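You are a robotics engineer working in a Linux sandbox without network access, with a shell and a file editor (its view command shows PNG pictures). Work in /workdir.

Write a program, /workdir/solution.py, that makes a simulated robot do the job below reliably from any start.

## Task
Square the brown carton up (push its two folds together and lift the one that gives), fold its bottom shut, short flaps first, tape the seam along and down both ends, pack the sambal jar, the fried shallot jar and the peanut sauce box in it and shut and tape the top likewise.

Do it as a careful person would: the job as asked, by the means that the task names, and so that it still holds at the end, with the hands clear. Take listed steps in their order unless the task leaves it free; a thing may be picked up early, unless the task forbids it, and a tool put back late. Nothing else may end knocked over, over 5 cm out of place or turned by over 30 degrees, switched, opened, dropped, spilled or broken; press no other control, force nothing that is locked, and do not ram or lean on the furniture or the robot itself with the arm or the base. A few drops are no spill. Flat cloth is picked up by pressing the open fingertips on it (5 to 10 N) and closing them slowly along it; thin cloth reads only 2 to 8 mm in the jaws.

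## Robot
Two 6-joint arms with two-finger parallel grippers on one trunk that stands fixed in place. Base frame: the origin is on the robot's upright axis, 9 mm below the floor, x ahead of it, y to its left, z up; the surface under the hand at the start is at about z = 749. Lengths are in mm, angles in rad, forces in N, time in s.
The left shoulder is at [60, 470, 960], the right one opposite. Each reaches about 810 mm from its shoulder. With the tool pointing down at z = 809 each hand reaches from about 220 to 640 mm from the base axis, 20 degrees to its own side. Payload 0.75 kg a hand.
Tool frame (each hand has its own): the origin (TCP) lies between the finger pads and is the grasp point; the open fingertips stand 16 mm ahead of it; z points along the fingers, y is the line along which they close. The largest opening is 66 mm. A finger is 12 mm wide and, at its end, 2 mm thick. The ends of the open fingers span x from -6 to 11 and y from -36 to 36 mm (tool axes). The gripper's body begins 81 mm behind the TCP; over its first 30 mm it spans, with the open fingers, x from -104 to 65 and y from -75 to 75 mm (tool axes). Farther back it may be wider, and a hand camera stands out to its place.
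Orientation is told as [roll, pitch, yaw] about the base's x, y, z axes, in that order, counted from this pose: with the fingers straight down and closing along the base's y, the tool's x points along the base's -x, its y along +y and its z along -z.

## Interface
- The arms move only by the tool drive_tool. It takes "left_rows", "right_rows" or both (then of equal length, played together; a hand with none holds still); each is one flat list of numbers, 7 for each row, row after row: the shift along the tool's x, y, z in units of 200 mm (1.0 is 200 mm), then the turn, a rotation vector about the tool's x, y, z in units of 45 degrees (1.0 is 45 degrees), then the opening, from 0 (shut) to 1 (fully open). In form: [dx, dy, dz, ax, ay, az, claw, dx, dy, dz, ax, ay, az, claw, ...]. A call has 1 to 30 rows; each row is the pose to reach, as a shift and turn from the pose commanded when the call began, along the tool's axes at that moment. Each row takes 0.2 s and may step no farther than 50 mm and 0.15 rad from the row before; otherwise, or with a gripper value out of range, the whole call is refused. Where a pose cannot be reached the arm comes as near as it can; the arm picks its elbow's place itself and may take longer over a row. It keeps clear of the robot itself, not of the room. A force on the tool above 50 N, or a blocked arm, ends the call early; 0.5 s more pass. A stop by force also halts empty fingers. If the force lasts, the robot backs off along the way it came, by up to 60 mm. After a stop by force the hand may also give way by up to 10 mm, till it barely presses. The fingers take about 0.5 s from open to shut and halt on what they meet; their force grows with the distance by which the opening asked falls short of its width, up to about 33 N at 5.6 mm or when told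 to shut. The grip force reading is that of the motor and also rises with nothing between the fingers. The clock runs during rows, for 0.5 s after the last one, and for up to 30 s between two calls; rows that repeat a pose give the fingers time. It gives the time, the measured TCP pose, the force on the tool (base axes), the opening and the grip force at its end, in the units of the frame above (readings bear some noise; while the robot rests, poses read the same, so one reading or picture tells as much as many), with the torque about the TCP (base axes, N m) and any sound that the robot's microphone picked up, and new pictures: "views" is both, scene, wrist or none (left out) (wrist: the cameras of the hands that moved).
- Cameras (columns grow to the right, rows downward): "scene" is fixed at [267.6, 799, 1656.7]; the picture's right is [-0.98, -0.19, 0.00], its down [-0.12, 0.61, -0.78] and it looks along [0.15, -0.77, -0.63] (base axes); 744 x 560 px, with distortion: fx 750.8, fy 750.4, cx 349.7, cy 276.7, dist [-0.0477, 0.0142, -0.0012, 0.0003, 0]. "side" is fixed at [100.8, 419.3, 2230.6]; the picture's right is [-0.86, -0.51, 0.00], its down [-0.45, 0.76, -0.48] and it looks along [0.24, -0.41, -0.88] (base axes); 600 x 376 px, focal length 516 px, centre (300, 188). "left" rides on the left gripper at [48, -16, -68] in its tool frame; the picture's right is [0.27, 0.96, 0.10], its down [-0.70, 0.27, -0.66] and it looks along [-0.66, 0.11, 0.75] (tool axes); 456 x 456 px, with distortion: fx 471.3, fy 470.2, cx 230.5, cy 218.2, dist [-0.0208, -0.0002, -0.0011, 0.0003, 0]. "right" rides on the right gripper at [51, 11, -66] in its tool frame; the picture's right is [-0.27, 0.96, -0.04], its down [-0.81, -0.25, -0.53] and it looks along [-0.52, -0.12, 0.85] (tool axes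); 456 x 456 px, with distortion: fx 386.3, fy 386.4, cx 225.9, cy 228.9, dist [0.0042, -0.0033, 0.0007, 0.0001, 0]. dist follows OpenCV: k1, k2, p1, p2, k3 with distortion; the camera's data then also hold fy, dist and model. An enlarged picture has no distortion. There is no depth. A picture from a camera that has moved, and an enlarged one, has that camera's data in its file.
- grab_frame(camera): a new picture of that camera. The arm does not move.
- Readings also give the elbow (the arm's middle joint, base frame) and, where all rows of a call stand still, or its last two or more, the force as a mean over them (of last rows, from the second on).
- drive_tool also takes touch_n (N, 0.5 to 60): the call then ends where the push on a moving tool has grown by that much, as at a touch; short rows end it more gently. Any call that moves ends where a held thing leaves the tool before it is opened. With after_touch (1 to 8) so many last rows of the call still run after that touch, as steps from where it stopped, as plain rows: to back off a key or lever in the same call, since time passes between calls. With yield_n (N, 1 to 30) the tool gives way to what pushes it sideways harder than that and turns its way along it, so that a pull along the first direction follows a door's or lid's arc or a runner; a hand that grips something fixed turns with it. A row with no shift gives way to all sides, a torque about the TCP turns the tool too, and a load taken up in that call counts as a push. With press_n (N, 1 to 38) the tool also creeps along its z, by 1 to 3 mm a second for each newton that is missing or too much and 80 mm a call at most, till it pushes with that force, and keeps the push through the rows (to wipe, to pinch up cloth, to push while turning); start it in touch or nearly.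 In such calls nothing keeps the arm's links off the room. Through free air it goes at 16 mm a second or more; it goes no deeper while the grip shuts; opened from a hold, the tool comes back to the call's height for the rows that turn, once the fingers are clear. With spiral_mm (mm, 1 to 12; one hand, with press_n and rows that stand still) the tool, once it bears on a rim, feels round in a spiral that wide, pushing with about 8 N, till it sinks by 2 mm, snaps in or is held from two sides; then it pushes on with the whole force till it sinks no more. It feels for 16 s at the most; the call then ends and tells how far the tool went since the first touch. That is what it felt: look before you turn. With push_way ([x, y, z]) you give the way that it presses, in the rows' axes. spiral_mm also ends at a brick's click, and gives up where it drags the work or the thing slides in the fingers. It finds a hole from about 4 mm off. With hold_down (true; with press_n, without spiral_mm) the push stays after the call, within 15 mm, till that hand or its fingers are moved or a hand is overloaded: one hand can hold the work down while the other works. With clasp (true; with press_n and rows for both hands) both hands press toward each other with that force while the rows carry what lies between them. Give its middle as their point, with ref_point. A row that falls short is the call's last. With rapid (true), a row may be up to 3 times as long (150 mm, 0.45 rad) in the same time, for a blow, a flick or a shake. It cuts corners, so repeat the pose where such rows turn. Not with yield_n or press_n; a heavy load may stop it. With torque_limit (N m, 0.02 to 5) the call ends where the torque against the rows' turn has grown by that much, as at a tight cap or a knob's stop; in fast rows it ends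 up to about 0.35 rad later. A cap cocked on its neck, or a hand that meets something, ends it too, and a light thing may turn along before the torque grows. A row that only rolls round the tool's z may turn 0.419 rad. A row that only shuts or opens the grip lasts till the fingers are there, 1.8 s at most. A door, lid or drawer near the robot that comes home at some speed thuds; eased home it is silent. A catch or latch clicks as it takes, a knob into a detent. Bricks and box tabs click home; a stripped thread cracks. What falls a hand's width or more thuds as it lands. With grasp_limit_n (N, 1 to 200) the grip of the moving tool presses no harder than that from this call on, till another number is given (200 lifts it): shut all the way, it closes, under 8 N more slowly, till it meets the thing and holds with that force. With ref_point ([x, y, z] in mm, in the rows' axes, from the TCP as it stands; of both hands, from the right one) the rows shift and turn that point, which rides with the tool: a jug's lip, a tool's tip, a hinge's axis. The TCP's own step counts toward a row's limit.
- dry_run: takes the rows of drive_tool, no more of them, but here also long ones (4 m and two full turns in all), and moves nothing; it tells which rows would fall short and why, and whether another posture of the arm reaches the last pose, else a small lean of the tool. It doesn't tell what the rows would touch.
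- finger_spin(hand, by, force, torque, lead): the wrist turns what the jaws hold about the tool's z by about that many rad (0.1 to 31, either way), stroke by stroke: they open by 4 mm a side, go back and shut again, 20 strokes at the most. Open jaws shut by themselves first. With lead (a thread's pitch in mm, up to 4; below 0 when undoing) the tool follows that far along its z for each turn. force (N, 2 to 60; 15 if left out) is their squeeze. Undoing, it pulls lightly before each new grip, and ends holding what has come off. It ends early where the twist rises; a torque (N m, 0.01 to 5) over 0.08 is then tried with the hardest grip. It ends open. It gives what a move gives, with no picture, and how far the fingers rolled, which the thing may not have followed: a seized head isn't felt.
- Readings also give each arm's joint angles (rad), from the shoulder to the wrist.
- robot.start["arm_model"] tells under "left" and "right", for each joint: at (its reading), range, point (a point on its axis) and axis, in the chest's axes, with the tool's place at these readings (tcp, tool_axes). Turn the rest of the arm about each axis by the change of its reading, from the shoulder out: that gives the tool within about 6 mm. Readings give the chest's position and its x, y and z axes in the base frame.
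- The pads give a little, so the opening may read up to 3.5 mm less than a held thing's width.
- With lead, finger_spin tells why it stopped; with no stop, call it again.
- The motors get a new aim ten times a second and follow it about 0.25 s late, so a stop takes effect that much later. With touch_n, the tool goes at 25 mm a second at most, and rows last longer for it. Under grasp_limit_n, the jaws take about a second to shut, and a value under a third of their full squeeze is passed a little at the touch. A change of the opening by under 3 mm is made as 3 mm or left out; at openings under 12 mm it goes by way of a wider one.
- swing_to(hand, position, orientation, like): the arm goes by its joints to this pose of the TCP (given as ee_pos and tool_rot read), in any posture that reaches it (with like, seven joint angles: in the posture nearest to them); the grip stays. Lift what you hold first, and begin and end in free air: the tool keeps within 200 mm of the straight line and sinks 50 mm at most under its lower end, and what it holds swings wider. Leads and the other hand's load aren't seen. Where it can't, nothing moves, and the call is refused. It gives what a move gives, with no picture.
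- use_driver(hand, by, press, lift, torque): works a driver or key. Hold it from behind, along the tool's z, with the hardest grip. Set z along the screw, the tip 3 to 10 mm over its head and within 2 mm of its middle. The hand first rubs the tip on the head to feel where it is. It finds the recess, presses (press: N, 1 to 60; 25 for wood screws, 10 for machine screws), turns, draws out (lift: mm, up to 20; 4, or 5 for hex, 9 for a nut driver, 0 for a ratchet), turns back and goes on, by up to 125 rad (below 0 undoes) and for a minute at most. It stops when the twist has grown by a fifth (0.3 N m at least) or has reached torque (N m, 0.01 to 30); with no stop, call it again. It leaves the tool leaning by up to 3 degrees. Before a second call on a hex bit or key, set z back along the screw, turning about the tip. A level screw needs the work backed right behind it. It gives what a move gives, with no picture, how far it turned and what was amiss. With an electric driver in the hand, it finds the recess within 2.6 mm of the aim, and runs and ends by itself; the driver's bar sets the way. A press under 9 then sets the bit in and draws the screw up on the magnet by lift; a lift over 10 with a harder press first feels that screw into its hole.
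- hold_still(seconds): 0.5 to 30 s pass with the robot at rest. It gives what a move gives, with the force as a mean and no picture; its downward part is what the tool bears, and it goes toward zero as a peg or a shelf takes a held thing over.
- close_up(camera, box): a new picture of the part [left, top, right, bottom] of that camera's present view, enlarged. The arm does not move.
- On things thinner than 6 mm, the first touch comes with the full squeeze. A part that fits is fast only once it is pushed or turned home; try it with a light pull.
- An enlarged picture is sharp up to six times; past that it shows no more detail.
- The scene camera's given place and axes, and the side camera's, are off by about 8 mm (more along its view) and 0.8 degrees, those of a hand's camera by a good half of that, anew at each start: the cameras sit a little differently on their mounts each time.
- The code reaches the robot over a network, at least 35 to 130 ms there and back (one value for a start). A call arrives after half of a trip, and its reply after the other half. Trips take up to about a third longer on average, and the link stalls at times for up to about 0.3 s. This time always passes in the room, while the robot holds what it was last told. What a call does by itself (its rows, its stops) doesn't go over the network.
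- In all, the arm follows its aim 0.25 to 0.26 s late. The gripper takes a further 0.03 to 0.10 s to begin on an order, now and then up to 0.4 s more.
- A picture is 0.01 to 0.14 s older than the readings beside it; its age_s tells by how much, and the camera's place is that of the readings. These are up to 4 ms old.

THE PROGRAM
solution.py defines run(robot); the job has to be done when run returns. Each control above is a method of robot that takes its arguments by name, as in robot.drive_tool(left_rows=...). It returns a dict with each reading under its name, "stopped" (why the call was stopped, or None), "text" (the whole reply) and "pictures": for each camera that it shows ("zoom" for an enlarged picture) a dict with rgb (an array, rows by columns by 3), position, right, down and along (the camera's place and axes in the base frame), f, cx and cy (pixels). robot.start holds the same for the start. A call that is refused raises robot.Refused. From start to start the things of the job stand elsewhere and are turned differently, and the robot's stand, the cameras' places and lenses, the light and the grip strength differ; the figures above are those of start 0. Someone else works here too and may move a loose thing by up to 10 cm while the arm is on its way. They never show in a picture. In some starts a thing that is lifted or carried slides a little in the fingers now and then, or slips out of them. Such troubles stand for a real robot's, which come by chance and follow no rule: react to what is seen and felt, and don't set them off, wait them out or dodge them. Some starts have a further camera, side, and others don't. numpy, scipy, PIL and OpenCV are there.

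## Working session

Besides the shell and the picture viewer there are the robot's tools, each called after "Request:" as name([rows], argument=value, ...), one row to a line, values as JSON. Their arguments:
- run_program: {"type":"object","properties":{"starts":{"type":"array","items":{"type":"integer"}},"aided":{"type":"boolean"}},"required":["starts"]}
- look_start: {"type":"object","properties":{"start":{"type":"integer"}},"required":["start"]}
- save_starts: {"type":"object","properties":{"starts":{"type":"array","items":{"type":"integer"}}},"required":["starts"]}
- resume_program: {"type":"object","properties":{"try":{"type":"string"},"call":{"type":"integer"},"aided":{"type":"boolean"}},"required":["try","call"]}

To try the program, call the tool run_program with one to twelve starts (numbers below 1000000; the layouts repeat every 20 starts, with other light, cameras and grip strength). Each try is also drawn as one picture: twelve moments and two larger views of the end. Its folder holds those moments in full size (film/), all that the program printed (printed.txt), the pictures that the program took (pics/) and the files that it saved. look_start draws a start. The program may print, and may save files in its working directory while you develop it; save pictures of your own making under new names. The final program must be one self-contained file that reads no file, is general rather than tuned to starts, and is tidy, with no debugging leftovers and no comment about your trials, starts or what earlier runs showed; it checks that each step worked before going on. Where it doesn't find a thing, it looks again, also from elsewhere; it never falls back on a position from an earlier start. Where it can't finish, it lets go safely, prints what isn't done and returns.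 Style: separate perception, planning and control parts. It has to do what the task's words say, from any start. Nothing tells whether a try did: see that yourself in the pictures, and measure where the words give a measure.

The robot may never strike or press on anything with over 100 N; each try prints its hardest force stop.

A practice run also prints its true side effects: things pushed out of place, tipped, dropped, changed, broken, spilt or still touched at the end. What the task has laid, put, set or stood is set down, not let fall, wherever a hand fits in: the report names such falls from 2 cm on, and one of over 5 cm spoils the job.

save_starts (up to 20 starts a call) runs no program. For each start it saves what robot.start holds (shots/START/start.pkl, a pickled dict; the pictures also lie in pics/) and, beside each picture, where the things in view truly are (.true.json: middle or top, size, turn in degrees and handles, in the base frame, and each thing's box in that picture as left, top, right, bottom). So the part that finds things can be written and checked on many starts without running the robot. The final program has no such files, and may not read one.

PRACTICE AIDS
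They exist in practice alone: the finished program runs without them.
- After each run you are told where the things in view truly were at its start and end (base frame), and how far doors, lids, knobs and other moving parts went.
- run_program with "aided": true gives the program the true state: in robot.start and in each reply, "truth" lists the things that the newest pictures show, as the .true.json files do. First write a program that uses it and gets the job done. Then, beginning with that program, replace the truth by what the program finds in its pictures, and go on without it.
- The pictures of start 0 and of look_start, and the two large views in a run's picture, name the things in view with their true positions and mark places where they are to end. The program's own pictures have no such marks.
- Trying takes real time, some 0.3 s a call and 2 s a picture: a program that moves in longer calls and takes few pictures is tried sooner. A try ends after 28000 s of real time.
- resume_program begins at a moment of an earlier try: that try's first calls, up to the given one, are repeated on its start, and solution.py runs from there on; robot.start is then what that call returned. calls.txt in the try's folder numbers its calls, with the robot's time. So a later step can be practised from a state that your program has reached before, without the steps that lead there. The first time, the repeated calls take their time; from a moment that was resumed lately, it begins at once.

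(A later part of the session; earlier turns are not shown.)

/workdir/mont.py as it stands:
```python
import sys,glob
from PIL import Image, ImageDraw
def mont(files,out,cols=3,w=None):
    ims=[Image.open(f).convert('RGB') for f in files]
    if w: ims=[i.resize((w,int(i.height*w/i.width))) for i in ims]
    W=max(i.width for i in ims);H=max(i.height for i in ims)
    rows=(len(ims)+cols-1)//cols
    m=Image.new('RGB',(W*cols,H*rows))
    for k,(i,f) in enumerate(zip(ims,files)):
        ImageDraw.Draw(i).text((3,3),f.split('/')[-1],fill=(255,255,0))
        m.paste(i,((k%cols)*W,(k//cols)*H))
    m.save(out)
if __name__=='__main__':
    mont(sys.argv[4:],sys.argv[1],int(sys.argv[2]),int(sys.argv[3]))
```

Request:
run_program(starts=[132,133,134,135,136,137,138,139,140,141,142,143])

```text
start 132: the program ran to its end; ended at 1423 s after 732 calls; force stops 0; side effects: none; picture: runs/087_start132/film.png
truly, at the start (base frame, mm): brown carton middle [336.0, -326.0, 740.0], turned -97.0 degrees; sambal jar middle [313.0, -93.0, 774.0], turned -83.0 degrees; brown carton inside top [294.0, -321.0, 812.0], turned -97.0 degrees; fried shallot jar middle [337.0, 57.0, 774.0], turned -127.0 degrees; peanut sauce box middle [454.0, -33.0, 759.0], turned -122.0 degrees; brown carton left bottom flap middle [260.0, -287.0, 746.0], turned to 0.0 degrees (shut 90.0, open 0.0); brown carton left wall middle [339.0, -296.0, 746.0], turned to 2.0 degrees (shut 90.0, open 0.0); brown carton front bottom flap middle [253.0, -316.0, 740.0], turned to 0.0 degrees (shut 90.0, open 0.0); brown carton back bottom flap middle [237.0, -455.0, 749.0], turned to 0.0 degrees (shut 90.0, open 0.0); brown carton back wall middle [320.0, -465.0, 749.0], turned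 to 178.0 degrees (shut 90.0, open 0.0); brown carton left top flap middle [419.0, -305.0, 746.0], turned to 0.0 degrees (shut 90.0, open 0.0); brown carton front top flap middle [419.0, -336.0, 740.0], turned to 0.0 degrees (shut 90.0, open 0.0); brown carton back top flap middle [403.0, -475.0, 749.0], turned to 0.0 degrees (shut 90.0, open 0.0)
truly, at the end (base frame, mm): brown carton middle [477.0, -28.0, 788.0], turned -64.0 degrees; sambal jar middle [429.0, -132.0, 782.0], turned 53.0 degrees; brown carton inside top [413.0, -60.0, 746.0], turned -64.0 degrees; fried shallot jar middle [368.0, -7.0, 782.0], turned 49.0 degrees; peanut sauce box middle [404.0, -67.0, 762.0], turned -154.0 degrees; red tape gun middle [314.0, -756.0, 767.0], turned 31.0 degrees
truly, parts that move: brown carton left bottom flap turns from 90 (shut) to 0 (open) degrees: 0 at the start, 0 to 99.4 on the way, 89.7 at the end; brown carton left wall turns from 90 (shut) to 0 (open) degrees: 2 at the start, 2 to 135 on the way, 89.8 at the end; brown carton front bottom flap turns from 90 (shut) to 0 (open) degrees: 0 at the start, 0 to 90.3 on the way, 90 at the end; brown carton back bottom flap turns from 90 (shut) to 0 (open) degrees: 0 at the start, 0 to 90.3 on the way, 90 at the end; brown carton back wall turns from 90 (shut) to 0 (open) degrees: 178 at the start, 45 to 178 on the way, 90.2 at the end; brown carton left top flap turns from 90 (shut) to 0 (open) degrees: 0 at the start, -0.1 to 98.9 on the way, 89.9 at the end; brown carton front top flap turns from 90 (shut) to 0 (open) degrees: 0 at the start, -1.4 to 90.4 on the way, 90.2 at the end; brown carton back top flap turns from 90 (shut) to 0 (open) degrees: 0 at the start, -105.2 to 90.3 on the way, 90.1 at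 the end
Trying to pack the jars and the box: the sambal jar is not where it was
Done: the carton is packed and taped shut.

start 133: the program ran to its end; ended at 1454 s after 772 calls; force stops 0; side effects: none; picture: runs/087_start133/film.png
truly, at the start (base frame, mm): brown carton middle [448.0, -126.0, 748.0], turned -114.0 degrees; sambal jar middle [492.0, 226.0, 784.0], turned -111.0 degrees; brown carton inside top [409.0, -108.0, 819.0], turned -114.0 degrees; fried shallot jar middle [443.0, 150.0, 784.0], turned -112.0 degrees; peanut sauce box middle [613.0, 175.0, 767.0], turned -124.0 degrees; brown carton back bottom flap middle [313.0, -218.0, 756.0], turned to 0.0 degrees (shut 90.0, open 0.0); brown carton front bottom flap middle [371.0, -91.0, 748.0], turned to 0.0 degrees (shut 90.0, open 0.0); brown carton left bottom flap middle [387.0, -65.0, 754.0], turned to 0.0 degrees (shut 90.0, open 0.0); brown carton right bottom flap middle [305.0, -247.0, 750.0], turned to -0.0 degrees (shut 90.0, open 0.0); brown carton back wall middle [390.0, -253.0, 756.0], turned to 178.0 degrees (shut 90.0, open 0.0); brown carton left wall middle [460.0, -98.0, 754.0], turned to 2.0 degrees (shut 90.0, open 0.0); brown carton right wall middle [377.0, -281.0, 750.0], turned to 2.0 degrees (shut 90.0, open 0.0); brown carton back top flap middle [466.0, -288.0, 756.0], turned to 0.0 degrees (shut 90.0, open 0.0); brown carton left top flap middle [533.0, -131.0, 754.0], turned to 0.0 degrees (shut 90.0, open 0.0); brown carton front top flap middle [524.0, -160.0, 748.0], turned to 0.0 degrees (shut 90.0, open 0.0); brown carton right top flap middle [450.0, -313.0, 750.0], turned to -0.0 degrees (shut 90.0, open 0.0)
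truly, at the end (base frame, mm): brown carton middle [497.0, 14.0, 796.0], turned -88.0 degrees; sambal jar middle [410.0, -60.0, 791.0], turned 160.0 degrees; brown carton inside top [425.0, 11.0, 754.0], turned -88.0 degrees; fried shallot jar middle [406.0, 75.0, 791.0], turned 21.0 degrees; peanut sauce box middle [411.0, 10.0, 771.0], turned 2.0 degrees; red tape gun middle [438.0, -476.0, 775.0], turned 23.0 degrees
truly, parts that move: brown carton back bottom flap turns from 90 (shut) to 0 (open) degrees: 0 at the start, 0 to 90.3 on the way, 90 at the end; brown carton front bottom flap turns from 90 (shut) to 0 (open) degrees: 0 at the start, 0 to 90.3 on the way, 90 at the end; brown carton left bottom flap turns from 90 (shut) to 0 (open) degrees: 0 at the start, 0 to 99.4 on the way, 89.7 at the end; brown carton right bottom flap turns from 90 (shut) to 0 (open) degrees: -0 at the start, -0 to 98.9 on the way, 89.7 at the end; brown carton back wall turns from 90 (shut) to 0 (open) degrees: 178 at the start, 45 to 178 on the way, 90.1 at the end; brown carton left wall turns from 90 (shut) to 0 (open) degrees: 2 at the start, 2 to 135 on the way, 89.9 at the end; brown carton right wall turns from 90 (shut) to 0 (open) degrees: 2 at the start, 2 to 135 on the way, 89.9 at the end; brown carton back top flap turns from 90 (shut) to 0 (open) degrees: 0 at the start, -103.4 to 90.4 on the way, 90.2 at the end
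Trying to set the goods aside: the peanut sauce box slipped from the fingers
Trying to set the goods aside: the peanut sauce box slipped from the fingers
Done: the carton is packed and taped shut.

start 134: the program ran to its end; ended at 1488 s after 770 calls; force stops 0; side effects: none; picture: runs/087_start134/film.png
truly, at the start (base frame, mm): brown carton middle [390.0, -155.0, 745.0], turned 3.0 degrees; sambal jar middle [391.0, 184.0, 779.0], turned -125.0 degrees; brown carton inside top [393.0, -197.0, 816.0], turned 3.0 degrees; fried shallot jar middle [335.0, 94.0, 779.0], turned -96.0 degrees; peanut sauce box middle [435.0, 120.0, 764.0], turned -151.0 degrees; brown carton left top flap middle [356.0, -77.0, 751.0], turned to 0.0 degrees (shut 90.0, open 0.0); brown carton left bottom flap middle [365.0, -237.0, 751.0], turned to 0.0 degrees (shut 90.0, open 0.0); brown carton left wall middle [360.0, -157.0, 751.0], turned to 2.0 degrees (shut 90.0, open 0.0); brown carton front bottom flap middle [395.0, -239.0, 745.0], turned to 0.0 degrees (shut 90.0, open 0.0); brown carton front top flap middle [386.0, -72.0, 745.0], turned to 0.0 degrees (shut 90.0, open 0.0); brown carton back bottom flap middle [535.0, -231.0, 753.0], turned to 0.0 degrees (shut 90.0, open 0.0); brown carton back wall middle [530.0, -148.0, 753.0], turned to 178.0 degrees (shut 90.0, open 0.0); brown carton back top flap middle [525.0, -64.0, 753.0], turned to 0.0 degrees (shut 90.0, open 0.0); brown carton right top flap middle [556.0, -66.0, 747.0], turned to -0.0 degrees (shut 90.0, open 0.0); red tape gun middle [365.0, -541.0, 772.0], turned 52.0 degrees
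truly, at the end (base frame, mm): brown carton middle [493.0, 14.0, 793.0], turned -88.0 degrees; sambal jar middle [406.0, -54.0, 786.0], turned 110.0 degrees; brown carton inside top [422.0, 12.0, 751.0], turned -88.0 degrees; fried shallot jar middle [402.0, 82.0, 786.0], turned 49.0 degrees; peanut sauce box middle [408.0, 11.0, 767.0], turned 2.0 degrees; red tape gun middle [364.0, -541.0, 772.0], turned 51.0 degrees
truly, parts that move: brown carton left top flap turns from 90 (shut) to 0 (open) degrees: 0 at the start, -0.3 to 98.8 on the way, 89.9 at the end; brown carton left bottom flap turns from 90 (shut) to 0 (open) degrees: 0 at the start, 0 to 98.9 on the way, 89.7 at the end; brown carton left wall turns from 90 (shut) to 0 (open) degrees: 2 at the start, 2 to 135 on the way, 89.8 at the end; brown carton front bottom flap turns from 90 (shut) to 0 (open) degrees: 0 at the start, 0 to 90.4 on the way, 90 at the end; brown carton front top flap turns from 90 (shut) to 0 (open) degrees: 0 at the start, -1.5 to 90.3 on the way, 90.2 at the end; brown carton back bottom flap turns from 90 (shut) to 0 (open) degrees: 0 at the start, 0 to 90.3 on the way, 90 at the end; brown carton back wall turns from 90 (shut) to 0 (open) degrees: 178 at the start, 45 to 178 on the way, 90.2 at the end; brown carton back top flap turns from 90 (shut) to 0 (open) degrees: 0 at the start, -105.1 to 90.4 on the way, 90.2 at the end
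Trying to pack the jars and the box: the sambal jar is not where it was
Done: the carton is packed and taped shut.

start 135: the program ran to its end; ended at 1614 s after 815 calls; force stops 0; side effects: none; picture: runs/087_start135/film.png
truly, at the start (base frame, mm): sambal jar middle [359.0, 69.0, 779.0], turned -94.0 degrees; brown carton inside top [383.0, -123.0, 815.0], turned -111.0 degrees; fried shallot jar middle [355.0, 146.0, 779.0], turned -79.0 degrees; peanut sauce box middle [479.0, 29.0, 761.0], turned -70.0 degrees; brown carton back wall middle [372.0, -269.0, 752.0], turned to 178.0 degrees (shut 90.0, open 0.0); brown carton back top flap middle [451.0, -299.0, 752.0], turned to 0.0 degrees (shut 90.0, open 0.0); brown carton right wall middle [362.0, -297.0, 746.0], turned to 2.0 degrees (shut 90.0, open 0.0); brown carton right top flap middle [436.0, -326.0, 746.0], turned to -0.0 degrees (shut 90.0, open 0.0); brown carton back bottom flap middle [294.0, -239.0, 752.0], turned to 0.0 degrees (shut 90.0, open 0.0); brown carton right bottom flap middle [287.0, -269.0, 746.0], turned to -0.0 degrees (shut 90.0, open 0.0); brown carton front top flap middle [501.0, -168.0, 743.0], turned to 0.0 degrees (shut 90.0, open 0.0); brown carton left wall middle [433.0, -110.0, 750.0], turned to 2.0 degrees (shut 90.0, open 0.0); brown carton left top flap middle [508.0, -139.0, 750.0], turned to 0.0 degrees (shut 90.0, open 0.0); brown carton front bottom flap middle [344.0, -108.0, 743.0], turned to 0.0 degrees (shut 90.0, open 0.0); brown carton left bottom flap middle [358.0, -82.0, 750.0], turned to 0.0 degrees (shut 90.0, open 0.0); red tape gun middle [408.0, -567.0, 771.0], turned 2.0 degrees
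truly, at the end (base frame, mm): brown carton middle [492.0, 16.0, 792.0], turned -88.0 degrees; sambal jar middle [404.0, -53.0, 786.0], turned -70.0 degrees; brown carton inside top [420.0, 14.0, 749.0], turned -88.0 degrees; fried shallot jar middle [402.0, 79.0, 786.0], turned 63.0 degrees; peanut sauce box middle [408.0, 13.0, 764.0], turned -178.0 degrees; red tape gun middle [409.0, -566.0, 771.0], turned 2.0 degrees
truly, parts that move: brown carton back wall turns from 90 (shut) to 0 (open) degrees: 178 at the start, 45 to 178 on the way, 90.2 at the end; brown carton back top flap turns from 90 (shut) to 0 (open) degrees: 0 at the start, -104.1 to 90.4 on the way, 90.2 at the end; brown carton right wall turns from 90 (shut) to 0 (open) degrees: 2 at the start, 2 to 135 on the way, 89.8 at the end; brown carton right top flap turns from 90 (shut) to 0 (open) degrees: -0 at the start, -0 to 99.2 on the way, 89.9 at the end; brown carton back bottom flap turns from 90 (shut) to 0 (open) degrees: 0 at the start, 0 to 90.3 on the way, 90 at the end; brown carton right bottom flap turns from 90 (shut) to 0 (open) degrees: -0 at the start, -0 to 98.9 on the way, 89.7 at the end; brown carton front top flap turns from 90 (shut) to 0 (open) degrees: 0 at the start, -1.9 to 90.3 on the way, 90.2 at the end; brown carton left wall turns from 90 (shut) to 0 (open) degrees: 2 at the start, 2 to 135 on the way, 89.8 at the end
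Trying to set the goods aside: stopped in row 5 (left hand): the held thing left the tool; the commanded pose is now the measured one
Trying to stand it upright: the left hand cannot reach its work
Done: the carton is packed and taped shut.

start 136: the program ran to its end; ended at 1467 s after 758 calls; force stops 0; side effects: none; picture: runs/087_start136/film.png
truly, at the start (base frame, mm): brown carton middle [334.0, -54.0, 735.0], turned -73.0 degrees; sambal jar middle [294.0, 131.0, 771.0], turned -112.0 degrees; brown carton inside top [294.0, -66.0, 806.0], turned -73.0 degrees; fried shallot jar middle [309.0, 214.0, 771.0], turned -96.0 degrees; peanut sauce box middle [433.0, 152.0, 754.0], turned 26.0 degrees; brown carton left bottom flap middle [249.0, -49.0, 741.0], turned to 0.0 degrees (shut 90.0, open 0.0); brown carton front bottom flap middle [254.0, -78.0, 735.0], turned to 0.0 degrees (shut 90.0, open 0.0); brown carton left wall middle [326.0, -25.0, 741.0], turned to 2.0 degrees (shut 90.0, open 0.0); brown carton back bottom flap middle [295.0, -212.0, 743.0], turned to 0.0 degrees (shut 90.0, open 0.0); brown carton left top flap middle [402.0, -2.0, 741.0], turned to 0.0 degrees (shut 90.0, open 0.0); brown carton back wall middle [375.0, -188.0, 743.0], turned to 178.0 degrees (shut 90.0, open 0.0); brown carton front top flap middle [414.0, -30.0, 735.0], turned to 0.0 degrees (shut 90.0, open 0.0); brown carton back top flap middle [455.0, -163.0, 743.0], turned to 0.0 degrees (shut 90.0, open 0.0); checked tea towel middle [606.0, 404.0, 755.0], its own corners [[579.0, 476.0, 734.0], [694.0, 469.0, 734.0], [607.0, 343.0, 734.0], [470.0, 379.0, 734.0]], 21% lying open
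truly, at the end (base frame, mm): brown carton middle [487.0, 24.0, 783.0], turned -87.0 degrees; sambal jar middle [400.0, -53.0, 779.0], turned -175.0 degrees; brown carton inside top [415.0, 21.0, 741.0], turned -87.0 degrees; fried shallot jar middle [397.0, 81.0, 779.0], turned 45.0 degrees; peanut sauce box middle [404.0, 16.0, 758.0], turned -177.0 degrees; red tape gun middle [454.0, -564.0, 762.0], turned 33.0 degrees
truly, parts that move: brown carton left bottom flap turns from 90 (shut) to 0 (open) degrees: 0 at the start, 0 to 99.2 on the way, 89.7 at the end; brown carton front bottom flap turns from 90 (shut) to 0 (open) degrees: 0 at the start, 0 to 90.4 on the way, 90 at the end; brown carton left wall turns from 90 (shut) to 0 (open) degrees: 2 at the start, 2 to 135 on the way, 89.8 at the end; brown carton back bottom flap turns from 90 (shut) to 0 (open) degrees: 0 at the start, 0 to 90.3 on the way, 90 at the end; brown carton left top flap turns from 90 (shut) to 0 (open) degrees: 0 at the start, -0.6 to 97.4 on the way, 89.9 at the end; brown carton back wall turns from 90 (shut) to 0 (open) degrees: 178 at the start, 45 to 178 on the way, 90.2 at the end; brown carton front top flap turns from 90 (shut) to 0 (open) degrees: 0 at the start, -1.5 to 90.4 on the way, 90.2 at the end; brown carton back top flap turns from 90 (shut) to 0 (open) degrees: 0 at the start, -105.2 to 90.4 on the way, 90.2 at the end
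Trying to set the goods aside: stopped in row 8 (left hand): the held thing left the tool; the commanded pose is now the measured one
Done: the carton is packed and taped shut.

start 137: the program ran to its end; ended at 1586 s after 819 calls; force stops 0; side effects: none; picture: runs/087_start137/film.png
truly, at the start (base frame, mm): brown carton middle [378.0, -187.0, 740.0], turned -95.0 degrees; sambal jar middle [343.0, 73.0, 775.0], turned -76.0 degrees; brown carton inside top [336.0, -183.0, 811.0], turned -95.0 degrees; fried shallot jar middle [319.0, -8.0, 775.0], turned -98.0 degrees; peanut sauce box middle [469.0, 96.0, 759.0], turned -124.0 degrees; brown carton back wall middle [365.0, -327.0, 748.0], turned to 178.0 degrees (shut 90.0, open 0.0); brown carton back top flap middle [449.0, -334.0, 748.0], turned to 0.0 degrees (shut 90.0, open 0.0); brown carton back bottom flap middle [282.0, -319.0, 748.0], turned to 0.0 degrees (shut 90.0, open 0.0); brown carton left bottom flap middle [301.0, -150.0, 746.0], turned to 0.0 degrees (shut 90.0, open 0.0); brown carton left wall middle [381.0, -157.0, 746.0], turned to 2.0 degrees (shut 90.0, open 0.0); brown carton front top flap middle [462.0, -195.0, 740.0], turned to 0.0 degrees (shut 90.0, open 0.0); brown carton front bottom flap middle [295.0, -180.0, 740.0], turned to 0.0 degrees (shut 90.0, open 0.0); brown carton left top flap middle [461.0, -165.0, 746.0], turned to 0.0 degrees (shut 90.0, open 0.0); red tape gun middle [386.0, -606.0, 767.0], turned 5.0 degrees; carton leaflet middle [742.0, -284.0, 871.0], turned -92.0 degrees; checked tea towel middle [638.0, 273.0, 760.0], its own corners [[619.0, 347.0, 739.0], [733.0, 329.0, 739.0], [634.0, 212.0, 739.0], [500.0, 262.0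, 739.0]], 21% lying open
truly, at the end (base frame, mm): brown carton middle [483.0, -24.0, 788.0], turned -64.0 degrees; sambal jar middle [435.0, -128.0, 782.0], turned -145.0 degrees; brown carton inside top [418.0, -56.0, 746.0], turned -64.0 degrees; fried shallot jar middle [371.0, -3.0, 782.0], turned 73.0 degrees; peanut sauce box middle [405.0, -65.0, 762.0], turned 27.0 degrees; red tape gun middle [393.0, -607.0, 767.0], turned 4.0 degrees
truly, parts that move: brown carton back wall turns from 90 (shut) to 0 (open) degrees: 178 at the start, 45 to 178 on the way, 90.3 at the end; brown carton back top flap turns from 90 (shut) to 0 (open) degrees: 0 at the start, -104.8 to 90.4 on the way, 90.2 at the end; brown carton back bottom flap turns from 90 (shut) to 0 (open) degrees: 0 at the start, 0 to 90.3 on the way, 90 at the end; brown carton left bottom flap turns from 90 (shut) to 0 (open) degrees: 0 at the start, 0 to 99.6 on the way, 89.7 at the end; brown carton left wall turns from 90 (shut) to 0 (open) degrees: 2 at the start, 2 to 135 on the way, 89.7 at the end; brown carton front top flap turns from 90 (shut) to 0 (open) degrees: 0 at the start, -1.7 to 90.3 on the way, 90.3 at the end; brown carton front bottom flap turns from 90 (shut) to 0 (open) degrees: 0 at the start, 0 to 90.4 on the way, 90 at the end; brown carton left top flap turns from 90 (shut) to 0 (open) degrees: 0 at the start, -0.4 to 98 on the way, 89.9 at the end
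Trying to set the goods aside: the fried shallot jar is not where it was
Trying to tape its top: the tape does not take
Done: the carton is packed and taped shut.

start 138: the program ran to its end; ended at 1683 s after 871 calls; force stops 0; side effects: none; picture: runs/087_start138/film.png
truly, at the start (base frame, mm): brown carton middle [474.0, -151.0, 741.0], turned -123.0 degrees; sambal jar middle [422.0, 71.0, 779.0], turned -94.0 degrees; brown carton inside top [438.0, -128.0, 813.0], turned -123.0 degrees; fried shallot jar middle [420.0, 193.0, 779.0], turned -123.0 degrees; peanut sauce box middle [507.0, 72.0, 761.0], turned -176.0 degrees; brown carton back bottom flap middle [327.0, -222.0, 750.0], turned to 0.0 degrees (shut 90.0, open 0.0); brown carton front bottom flap middle [404.0, -105.0, 741.0], turned to 0.0 degrees (shut 90.0, open 0.0); brown carton left bottom flap middle [423.0, -82.0, 748.0], turned to 0.0 degrees (shut 90.0, open 0.0); brown carton back wall middle [397.0, -268.0, 750.0], turned to 178.0 degrees (shut 90.0, open 0.0); brown carton left wall middle [490.0, -126.0, 748.0], turned to 2.0 degrees (shut 90.0, open 0.0); brown carton back top flap middle [467.0, -314.0, 750.0], turned to 0.0 degrees (shut 90.0, open 0.0); brown carton left top flap middle [557.0, -170.0, 748.0], turned to 0.0 degrees (shut 90.0, open 0.0); brown carton front top flap middle [544.0, -197.0, 741.0], turned to 0.0 degrees (shut 90.0, open 0.0); red tape gun middle [366.0, -489.0, 769.0], turned 22.0 degrees
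truly, at the end (base frame, mm): brown carton middle [490.0, 13.0, 790.0], turned -88.0 degrees; sambal jar middle [403.0, -61.0, 786.0], turned -169.0 degrees; brown carton inside top [419.0, 10.0, 747.0], turned -88.0 degrees; fried shallot jar middle [401.0, 77.0, 786.0], turned 7.0 degrees; peanut sauce box middle [405.0, 10.0, 765.0], turned 1.0 degrees; red tape gun middle [364.0, -489.0, 769.0], turned 21.0 degrees
truly, parts that move: brown carton back bottom flap turns from 90 (shut) to 0 (open) degrees: 0 at the start, 0 to 90.3 on the way, 90 at the end; brown carton front bottom flap turns from 90 (shut) to 0 (open) degrees: 0 at the start, 0 to 90.3 on the way, 90 at the end; brown carton left bottom flap turns from 90 (shut) to 0 (open) degrees: 0 at the start, 0 to 99 on the way, 89.7 at the end; brown carton back wall turns from 90 (shut) to 0 (open) degrees: 178 at the start, 45 to 178 on the way, 90.1 at the end; brown carton left wall turns from 90 (shut) to 0 (open) degrees: 2 at the start, 2 to 135 on the way, 89.9 at the end; brown carton back top flap turns from 90 (shut) to 0 (open) degrees: 0 at the start, -105.3 to 90.4 on the way, 90.2 at the end; brown carton left top flap turns from 90 (shut) to 0 (open) degrees: 0 at the start, 0 to 96.8 on the way, 89.9 at the end; brown carton front top flap turns from 90 (shut) to 0 (open) degrees: 0 at the start, -2.6 to 90.3 on the way, 90.2 at the end
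Trying to tape its top: the tape does not take
Trying to tape its top: the tape does not take
Done: the carton is packed and taped shut.

start 139: the program ran to its end; ended at 1588 s after 797 calls; force stops 0; side effects: none; picture: runs/087_start139/film.png
truly, at the start (base frame, mm): brown carton middle [446.0, -113.0, 750.0], turned -111.0 degrees; sambal jar middle [417.0, 41.0, 788.0], turned -106.0 degrees; brown carton inside top [407.0, -98.0, 822.0], turned -111.0 degrees; fried shallot jar middle [451.0, 157.0, 788.0], turned -108.0 degrees; peanut sauce box middle [528.0, 61.0, 768.0], turned 139.0 degrees; brown carton left bottom flap middle [383.0, -56.0, 756.0], turned to 0.0 degrees (shut 90.0, open 0.0); brown carton back bottom flap middle [318.0, -214.0, 759.0], turned to 0.0 degrees (shut 90.0, open 0.0); brown carton front bottom flap middle [368.0, -83.0, 750.0], turned to 0.0 degrees (shut 90.0, open 0.0); brown carton right bottom flap middle [311.0, -243.0, 752.0], turned to -0.0 degrees (shut 90.0, open 0.0); brown carton back wall middle [396.0, -244.0, 759.0], turned to 178.0 degrees (shut 90.0, open 0.0); brown carton left wall middle [457.0, -85.0, 756.0], turned to 2.0 degrees (shut 90.0, open 0.0); brown carton right wall middle [386.0, -272.0, 752.0], turned to 2.0 degrees (shut 90.0, open 0.0); brown carton back top flap middle [475.0, -274.0, 759.0], turned to 0.0 degrees (shut 90.0, open 0.0); brown carton right top flap middle [460.0, -301.0, 752.0], turned to -0.0 degrees (shut 90.0, open 0.0); brown carton left top flap middle [532.0, -114.0, 756.0], turned to 0.0 degrees (shut 90.0, open 0.0); brown carton front top flap middle [525.0, -143.0, 750.0], turned to 0.0 degrees (shut 90.0, open 0.0)
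truly, at the end (base frame, mm): brown carton middle [490.0, 16.0, 798.0], turned -87.0 degrees; sambal jar middle [404.0, -58.0, 795.0], turned -143.0 degrees; brown carton inside top [419.0, 13.0, 756.0], turned -87.0 degrees; fried shallot jar middle [400.0, 78.0, 795.0], turned 17.0 degrees; peanut sauce box middle [408.0, 11.0, 771.0], turned 3.0 degrees; red tape gun middle [426.0, -529.0, 777.0], turned -53.0 degrees
truly, parts that move: brown carton left bottom flap turns from 90 (shut) to 0 (open) degrees: 0 at the start, 0 to 99.4 on the way, 89.7 at the end; brown carton back bottom flap turns from 90 (shut) to 0 (open) degrees: 0 at the start, 0 to 90.3 on the way, 90 at the end; brown carton front bottom flap turns from 90 (shut) to 0 (open) degrees: 0 at the start, 0 to 90.4 on the way, 90 at the end; brown carton right bottom flap turns from 90 (shut) to 0 (open) degrees: -0 at the start, -0 to 98.8 on the way, 89.7 at the end; brown carton back wall turns from 90 (shut) to 0 (open) degrees: 178 at the start, 48 to 178 on the way, 90.1 at the end; brown carton left wall turns from 90 (shut) to 0 (open) degrees: 2 at the start, 2 to 132 on the way, 89.9 at the end; brown carton right wall turns from 90 (shut) to 0 (open) degrees: 2 at the start, 2 to 132 on the way, 89.9 at the end; brown carton back top flap turns from 90 (shut) to 0 (open) degrees: 0 at the start, -103.6 to 90.4 on the way, 90.2 at the end
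Trying to tape its bottom: stopped in row 24 (right hand): the held thing left the tool; the commanded pose is now the measured one
Trying to pack the jars and the box: the fried shallot jar is not where it was
Done: the carton is packed and taped shut.

start 140: the program ran to its end; ended at 1485 s after 770 calls; force stops 0; side effects: none; picture: runs/087_start140/film.png
truly, at the start (base frame, mm): brown carton middle [470.0, -225.0, 750.0], turned -113.0 degrees; sambal jar middle [459.0, 84.0, 785.0], turned -77.0 degrees; brown carton inside top [431.0, -209.0, 822.0], turned -113.0 degrees; fried shallot jar middle [437.0, -6.0, 785.0], turned -99.0 degrees; peanut sauce box middle [567.0, 11.0, 768.0], turned -53.0 degrees; brown carton back wall middle [415.0, -354.0, 759.0], turned to 178.0 degrees (shut 90.0, open 0.0); brown carton left wall middle [482.0, -198.0, 757.0], turned to 2.0 degrees (shut 90.0, open 0.0); brown carton front bottom flap middle [393.0, -193.0, 750.0], turned to 0.0 degrees (shut 90.0, open 0.0); brown carton back bottom flap middle [338.0, -321.0, 759.0], turned to 0.0 degrees (shut 90.0, open 0.0); brown carton left bottom flap middle [408.0, -166.0, 757.0], turned to 0.0 degrees (shut 90.0, open 0.0); brown carton front top flap middle [547.0, -258.0, 750.0], turned to 0.0 degrees (shut 90.0, open 0.0); brown carton back top flap middle [492.0, -387.0, 759.0], turned to 0.0 degrees (shut 90.0, open 0.0); brown carton right wall middle [403.0, -382.0, 753.0], turned to 2.0 degrees (shut 90.0, open 0.0); brown carton left top flap middle [555.0, -229.0, 757.0], turned to 0.0 degrees (shut 90.0, open 0.0); brown carton right bottom flap middle [330.0, -351.0, 753.0], turned to -0.0 degrees (shut 90.0, open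 0.0); brown carton right top flap middle [477.0, -413.0, 753.0], turned to -0.0 degrees (shut 90.0, open 0.0)
truly, at the end (base frame, mm): brown carton middle [469.0, -27.0, 798.0], turned -64.0 degrees; sambal jar middle [421.0, -131.0, 792.0], turned -97.0 degrees; brown carton inside top [404.0, -59.0, 756.0], turned -64.0 degrees; fried shallot jar middle [357.0, -2.0, 792.0], turned 71.0 degrees; peanut sauce box middle [396.0, -63.0, 771.0], turned -154.0 degrees; red tape gun middle [498.0, -617.0, 778.0], turned 52.0 degrees
truly, parts that move: brown carton back wall turns from 90 (shut) to 0 (open) degrees: 178 at the start, 45.6 to 178 on the way, 90.2 at the end; brown carton left wall turns from 90 (shut) to 0 (open) degrees: 2 at the start, 2 to 134.4 on the way, 89.8 at the end; brown carton front bottom flap turns from 90 (shut) to 0 (open) degrees: 0 at the start, 0 to 90.3 on the way, 90 at the end; brown carton back bottom flap turns from 90 (shut) to 0 (open) degrees: 0 at the start, 0 to 90.3 on the way, 90 at the end; brown carton left bottom flap turns from 90 (shut) to 0 (open) degrees: 0 at the start, 0 to 96 on the way, 89.7 at the end; brown carton front top flap turns from 90 (shut) to 0 (open) degrees: 0 at the start, -1.3 to 90.3 on the way, 90.2 at the end; brown carton back top flap turns from 90 (shut) to 0 (open) degrees: 0 at the start, -102.6 to 90.4 on the way, 90.2 at the end; brown carton right wall turns from 90 (shut) to 0 (open) degrees: 2 at the start, 2 to 134.4 on the way, 89.8 at the end
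Done: the carton is packed and taped shut.

start 141: the program ran to its end; ended at 1702 s after 926 calls; force stops 0; side effects: none; picture: runs/087_start141/film.png
truly, at the start (base frame, mm): brown carton middle [431.0, -157.0, 732.0], turned -104.0 degrees; sambal jar middle [399.0, 157.0, 767.0], turned -88.0 degrees; brown carton inside top [390.0, -147.0, 804.0], turned -104.0 degrees; fried shallot jar middle [419.0, 230.0, 767.0], turned -68.0 degrees; peanut sauce box middle [544.0, 101.0, 750.0], turned 100.0 degrees; brown carton back bottom flap middle [317.0, -273.0, 741.0], turned to 0.0 degrees (shut 90.0, open 0.0); brown carton back wall middle [398.0, -293.0, 741.0], turned to 178.0 degrees (shut 90.0, open 0.0); brown carton front bottom flap middle [350.0, -137.0, 732.0], turned to 0.0 degrees (shut 90.0, open 0.0); brown carton left bottom flap middle [361.0, -109.0, 738.0], turned to 0.0 degrees (shut 90.0, open 0.0); brown carton left wall middle [438.0, -128.0, 738.0], turned to 2.0 degrees (shut 90.0, open 0.0); brown carton back top flap middle [480.0, -313.0, 741.0], turned to 0.0 degrees (shut 90.0, open 0.0); brown carton front top flap middle [513.0, -177.0, 732.0], turned to 0.0 degrees (shut 90.0, open 0.0); brown carton left top flap middle [516.0, -146.0, 738.0], turned to 0.0 degrees (shut 90.0, open 0.0)
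truly, at the end (base frame, mm): brown carton middle [489.0, 18.0, 780.0], turned -88.0 degrees; sambal jar middle [401.0, -57.0, 774.0], turned -133.0 degrees; brown carton inside top [417.0, 16.0, 738.0], turned -88.0 degrees; fried shallot jar middle [399.0, 81.0, 774.0], turned 87.0 degrees; peanut sauce box middle [403.0, 16.0, 754.0], turned 2.0 degrees; red tape gun middle [535.0, -547.0, 759.0], turned 60.0 degrees
truly, parts that move: brown carton back bottom flap turns from 90 (shut) to 0 (open) degrees: 0 at the start, 0 to 90.4 on the way, 90 at the end; brown carton back wall turns from 90 (shut) to 0 (open) degrees: 178 at the start, 45 to 178 on the way, 90.3 at the end; brown carton front bottom flap turns from 90 (shut) to 0 (open) degrees: 0 at the start, 0 to 90.3 on the way, 90 at the end; brown carton left bottom flap turns from 90 (shut) to 0 (open) degrees: 0 at the start, 0 to 99.4 on the way, 89.7 at the end; brown carton left wall turns from 90 (shut) to 0 (open) degrees: 2 at the start, 2 to 135 on the way, 89.7 at the end; brown carton back top flap turns from 90 (shut) to 0 (open) degrees: 0 at the start, -103.9 to 90.3 on the way, 90.2 at the end; brown carton front top flap turns from 90 (shut) to 0 (open) degrees: 0 at the start, -1.3 to 90.3 on the way, 90.2 at the end; brown carton left top flap turns from 90 (shut) to 0 (open) degrees: 0 at the start, 0 to 99 on the way, 89.9 at the end
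Trying to tape its bottom: the tape does not take
Trying to tape its top: the tape does not take
Done: the carton is packed and taped shut.

start 142: the program ran to its end; ended at 1412 s after 741 calls; force stops 0; side effects: none; picture: runs/087_start142/film.png
truly, at the start (base frame, mm): brown carton middle [350.0, -175.0, 737.0], turned -85.0 degrees; sambal jar middle [372.0, 133.0, 772.0], turned -78.0 degrees; brown carton inside top [309.0, -178.0, 809.0], turned -85.0 degrees; fried shallot jar middle [344.0, 40.0, 772.0], turned -111.0 degrees; peanut sauce box middle [462.0, 79.0, 755.0], turned 114.0 degrees; brown carton left bottom flap middle [268.0, -151.0, 744.0], turned to 0.0 degrees (shut 90.0, open 0.0); brown carton left wall middle [348.0, -145.0, 744.0], turned to 2.0 degrees (shut 90.0, open 0.0); brown carton front bottom flap middle [267.0, -182.0, 737.0], turned to 0.0 degrees (shut 90.0, open 0.0); brown carton left top flap middle [428.0, -139.0, 744.0], turned to 0.0 degrees (shut 90.0, open 0.0); brown carton back bottom flap middle [278.0, -321.0, 746.0], turned to 0.0 degrees (shut 90.0, open 0.0); brown carton front top flap middle [434.0, -168.0, 737.0], turned to 0.0 degrees (shut 90.0, open 0.0); brown carton back wall middle [362.0, -314.0, 746.0], turned to 178.0 degrees (shut 90.0, open 0.0); brown carton right bottom flap middle [284.0, -351.0, 740.0], turned to -0.0 degrees (shut 90.0, open 0.0); brown carton right wall middle [364.0, -345.0, 740.0], turned to 2.0 degrees (shut 90.0, open 0.0); brown carton back top flap middle [445.0, -308.0, 746.0], turned to 0.0 degrees (shut 90.0, open 0.0); brown carton right top flap middle [444.0, -338.0, 740.0], turned to -0.0 degrees (shut 90.0, open 0.0)
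truly, at the end (base frame, mm): brown carton middle [486.0, 15.0, 786.0], turned -88.0 degrees; sambal jar middle [401.0, -58.0, 780.0], turned -178.0 degrees; brown carton inside top [415.0, 12.0, 743.0], turned -88.0 degrees; fried shallot jar middle [397.0, 78.0, 780.0], turned 37.0 degrees; peanut sauce box middle [404.0, 13.0, 758.0], turned 2.0 degrees; red tape gun middle [332.0, -578.0, 765.0], turned 26.0 degrees
truly, parts that move: brown carton left bottom flap turns from 90 (shut) to 0 (open) degrees: 0 at the start, 0 to 99 on the way, 89.7 at the end; brown carton left wall turns from 90 (shut) to 0 (open) degrees: 2 at the start, 2 to 135 on the way, 89.8 at the end; brown carton front bottom flap turns from 90 (shut) to 0 (open) degrees: 0 at the start, 0 to 90.4 on the way, 90 at the end; brown carton left top flap turns from 90 (shut) to 0 (open) degrees: 0 at the start, 0 to 98.9 on the way, 89.9 at the end; brown carton back bottom flap turns from 90 (shut) to 0 (open) degrees: 0 at the start, 0 to 90.3 on the way, 90 at the end; brown carton front top flap turns from 90 (shut) to 0 (open) degrees: 0 at the start, -1.9 to 90.3 on the way, 90.2 at the end; brown carton back wall turns from 90 (shut) to 0 (open) degrees: 178 at the start, 45 to 178 on the way, 90.2 at the end; brown carton right bottom flap turns from 90 (shut) to 0 (open) degrees: -0 at the start, -0 to 98.9 on the way, 89.7 at the end
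Done: the carton is packed and taped shut.

start 143: the program ran to its end; ended at 1532 s after 789 calls; force stops 0; side effects: none; picture: runs/087_start143/film.png
truly, at the start (base frame, mm): brown carton middle [388.0, 18.0, 748.0], turned -61.0 degrees; sambal jar middle [327.0, 201.0, 783.0], turned -98.0 degrees; brown carton inside top [351.0, -2.0, 819.0], turned -61.0 degrees; fried shallot jar middle [276.0, 249.0, 783.0], turned -99.0 degrees; peanut sauce box middle [472.0, 241.0, 766.0], turned 111.0 degrees; brown carton back bottom flap middle [382.0, -145.0, 757.0], turned to 0.0 degrees (shut 90.0, open 0.0); brown carton front bottom flap middle [314.0, -23.0, 748.0], turned to 0.0 degrees (shut 90.0, open 0.0); brown carton left bottom flap middle [303.0, 6.0, 754.0], turned to 0.0 degrees (shut 90.0, open 0.0); brown carton back wall middle [455.0, -105.0, 757.0], turned to 178.0 degrees (shut 90.0, open 0.0); brown carton left wall middle [373.0, 44.0, 754.0], turned to 2.0 degrees (shut 90.0, open 0.0); brown carton back top flap middle [529.0, -64.0, 757.0], turned to 0.0 degrees (shut 90.0, open 0.0); brown carton left top flap middle [443.0, 83.0, 754.0], turned to 0.0 degrees (shut 90.0, open 0.0); brown carton front top flap middle [461.0, 58.0, 748.0], turned to 0.0 degrees (shut 90.0, open 0.0); checked tea towel middle [552.0, 524.0, 769.0], its own corners [[517.0, 593.0, 747.0], [632.0, 598.0, 747.0], [559.0, 464.0, 747.0], [419.0, 485.0, 747.0]], 21% lying open; red tape gun middle [492.0, -331.0, 775.0], turned 65.0 degrees; carton leaflet middle [752.0, -10.0, 879.0], turned -82.0 degrees
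truly, at the end (base frame, mm): brown carton middle [491.0, 11.0, 796.0], turned -88.0 degrees; sambal jar middle [402.0, -61.0, 790.0], turned 158.0 degrees; brown carton inside top [420.0, 9.0, 754.0], turned -88.0 degrees; fried shallot jar middle [397.0, 76.0, 790.0], turned 38.0 degrees; peanut sauce box middle [403.0, 6.0, 770.0], turned 2.0 degrees; checked tea towel middle [552.0, 524.0, 769.0], its own corners [[517.0, 593.0, 747.0], [632.0, 598.0, 747.0], [559.0, 464.0, 747.0], [419.0, 485.0, 747.0]], 21% lying open
truly, parts that move: brown carton back bottom flap turns from 90 (shut) to 0 (open) degrees: 0 at the start, 0 to 90.3 on the way, 90 at the end; brown carton front bottom flap turns from 90 (shut) to 0 (open) degrees: 0 at the start, 0 to 90.3 on the way, 90 at the end; brown carton left bottom flap turns from 90 (shut) to 0 (open) degrees: 0 at the start, 0 to 99.2 on the way, 89.7 at the end; brown carton back wall turns from 90 (shut) to 0 (open) degrees: 178 at the start, 45.2 to 178 on the way, 90.1 at the end; brown carton left wall turns from 90 (shut) to 0 (open) degrees: 2 at the start, 2 to 134.8 on the way, 89.9 at the end; brown carton back top flap turns from 90 (shut) to 0 (open) degrees: 0 at the start, -105.1 to 90.3 on the way, 90.2 at the end; brown carton left top flap turns from 90 (shut) to 0 (open) degrees: 0 at the start, -0.3 to 99.1 on the way, 89.9 at the end; brown carton front top flap turns from 90 (shut) to 0 (open) degrees: 0 at the start, -0.4 to 90.3 on the way, 90.2 at the end
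Done: the carton is packed and taped shut.
```

```bash
cd /workdir && cmp solution.py old/final_087.py && echo same && cat tmp/ends.py && python3 tmp/ends.py 087 && ls runs/087_start137 runs/087_start137/film && ls runs/087_start137/pics | tail -8
```

```text
same
import sys,glob,os,cv2,numpy as np
ims=[]
for d in sorted(glob.glob(f'/workdir/runs/{sys.argv[1]}_start*')):
    for cam in ('left','right'):
        P=sorted(glob.glob(f'{d}/pics/*_{cam}.png'),key=lambda p:int(os.path.basename(p).split('_')[0])); n=lambda p:int(os.path.basename(p).split('_')[0])
        if cam=='left': p=P[-1]; last=n(p)
        else: p=[q for q in P if n(q)>last][0]
        im=cv2.resize(cv2.imread(p),(300,300),interpolation=cv2.INTER_AREA); cv2.putText(im,d.split('start')[1]+' '+os.path.basename(p)[:-4],(4,16),0,.55,(0,255,255),2); ims.append(im)
ims+=[0*ims[0]]*(-len(ims)%6); cv2.imwrite('/workdir/tmp/v.png',np.vstack([np.hstack(ims[i:i+6]) for i in range(0,len(ims),6)]))
runs/087_start137:
calls.txt
film
film.png
pics
printed.txt
solution.py

runs/087_start137/film:
00_0s.png
01_51s.png
02_95s.png
03_180s.png
04_250s.png
05_384s.png
06_535s.png
07_776s.png
08_911s.png
09_1142s.png
10_1338s.png
11_1586s.png
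873_left.json
873_left.png
875_right.json
875_right.png
876_zoom.json
876_zoom.png
877_zoom.json
877_zoom.png
```

View /workdir/tmp/v.png

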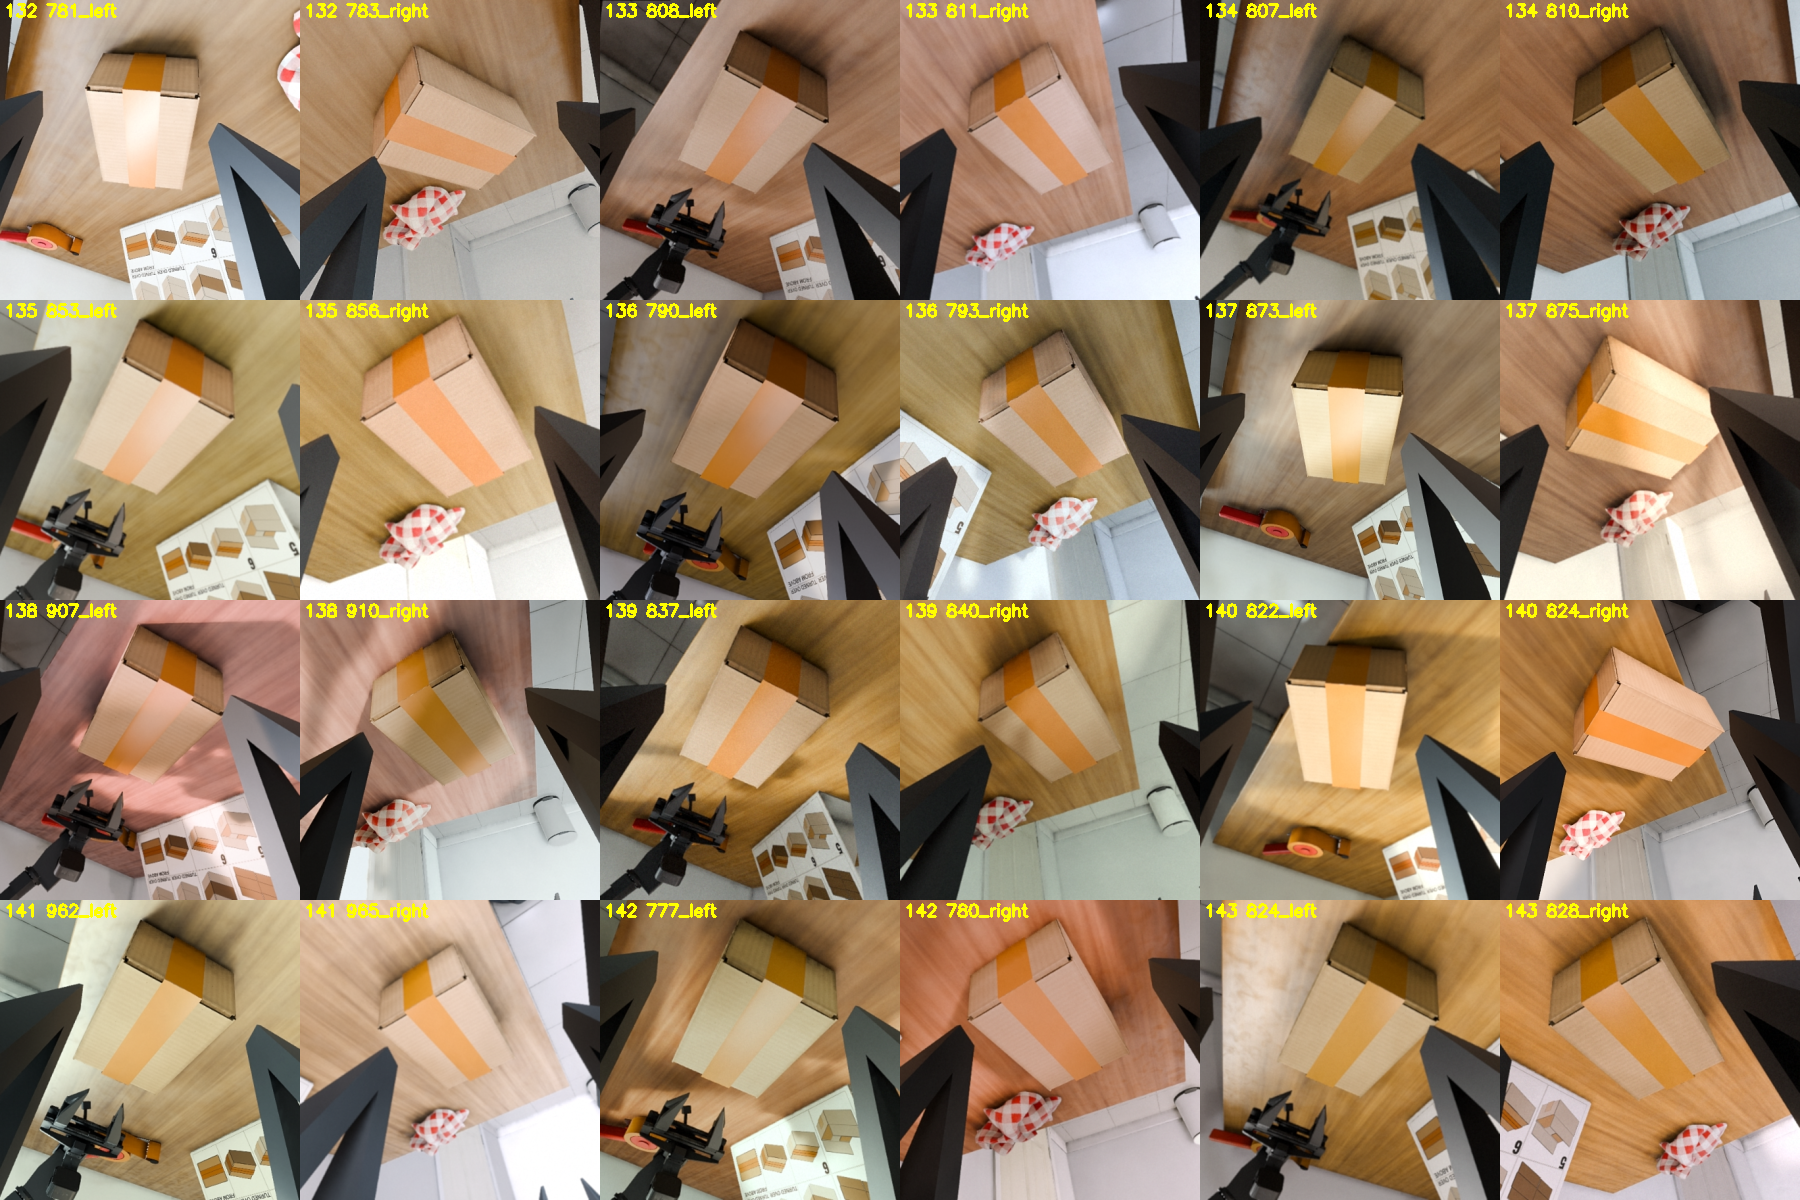

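```bash
cd /workdir && F=""; for d in runs/087_start*; do f=$(ls $d/pics/*_zoom.png | awk -F/ '{split($NF,a,"_"); print a[1], $0}' | sort -n | tail -1 | cut -d' ' -f2); F="$F $f"; done; echo $F; python3 mont.py tmp/w.png 4 440 $F
```

```text
runs/087_start132/pics/785_zoom.png runs/087_start133/pics/826_zoom.png runs/087_start134/pics/826_zoom.png runs/087_start135/pics/872_zoom.png runs/087_start136/pics/814_zoom.png runs/087_start137/pics/877_zoom.png runs/087_start138/pics/927_zoom.png runs/087_start139/pics/855_zoom.png runs/087_start140/pics/826_zoom.png runs/087_start141/pics/985_zoom.png runs/087_start142/pics/796_zoom.png runs/087_start143/pics/845_zoom.png
```

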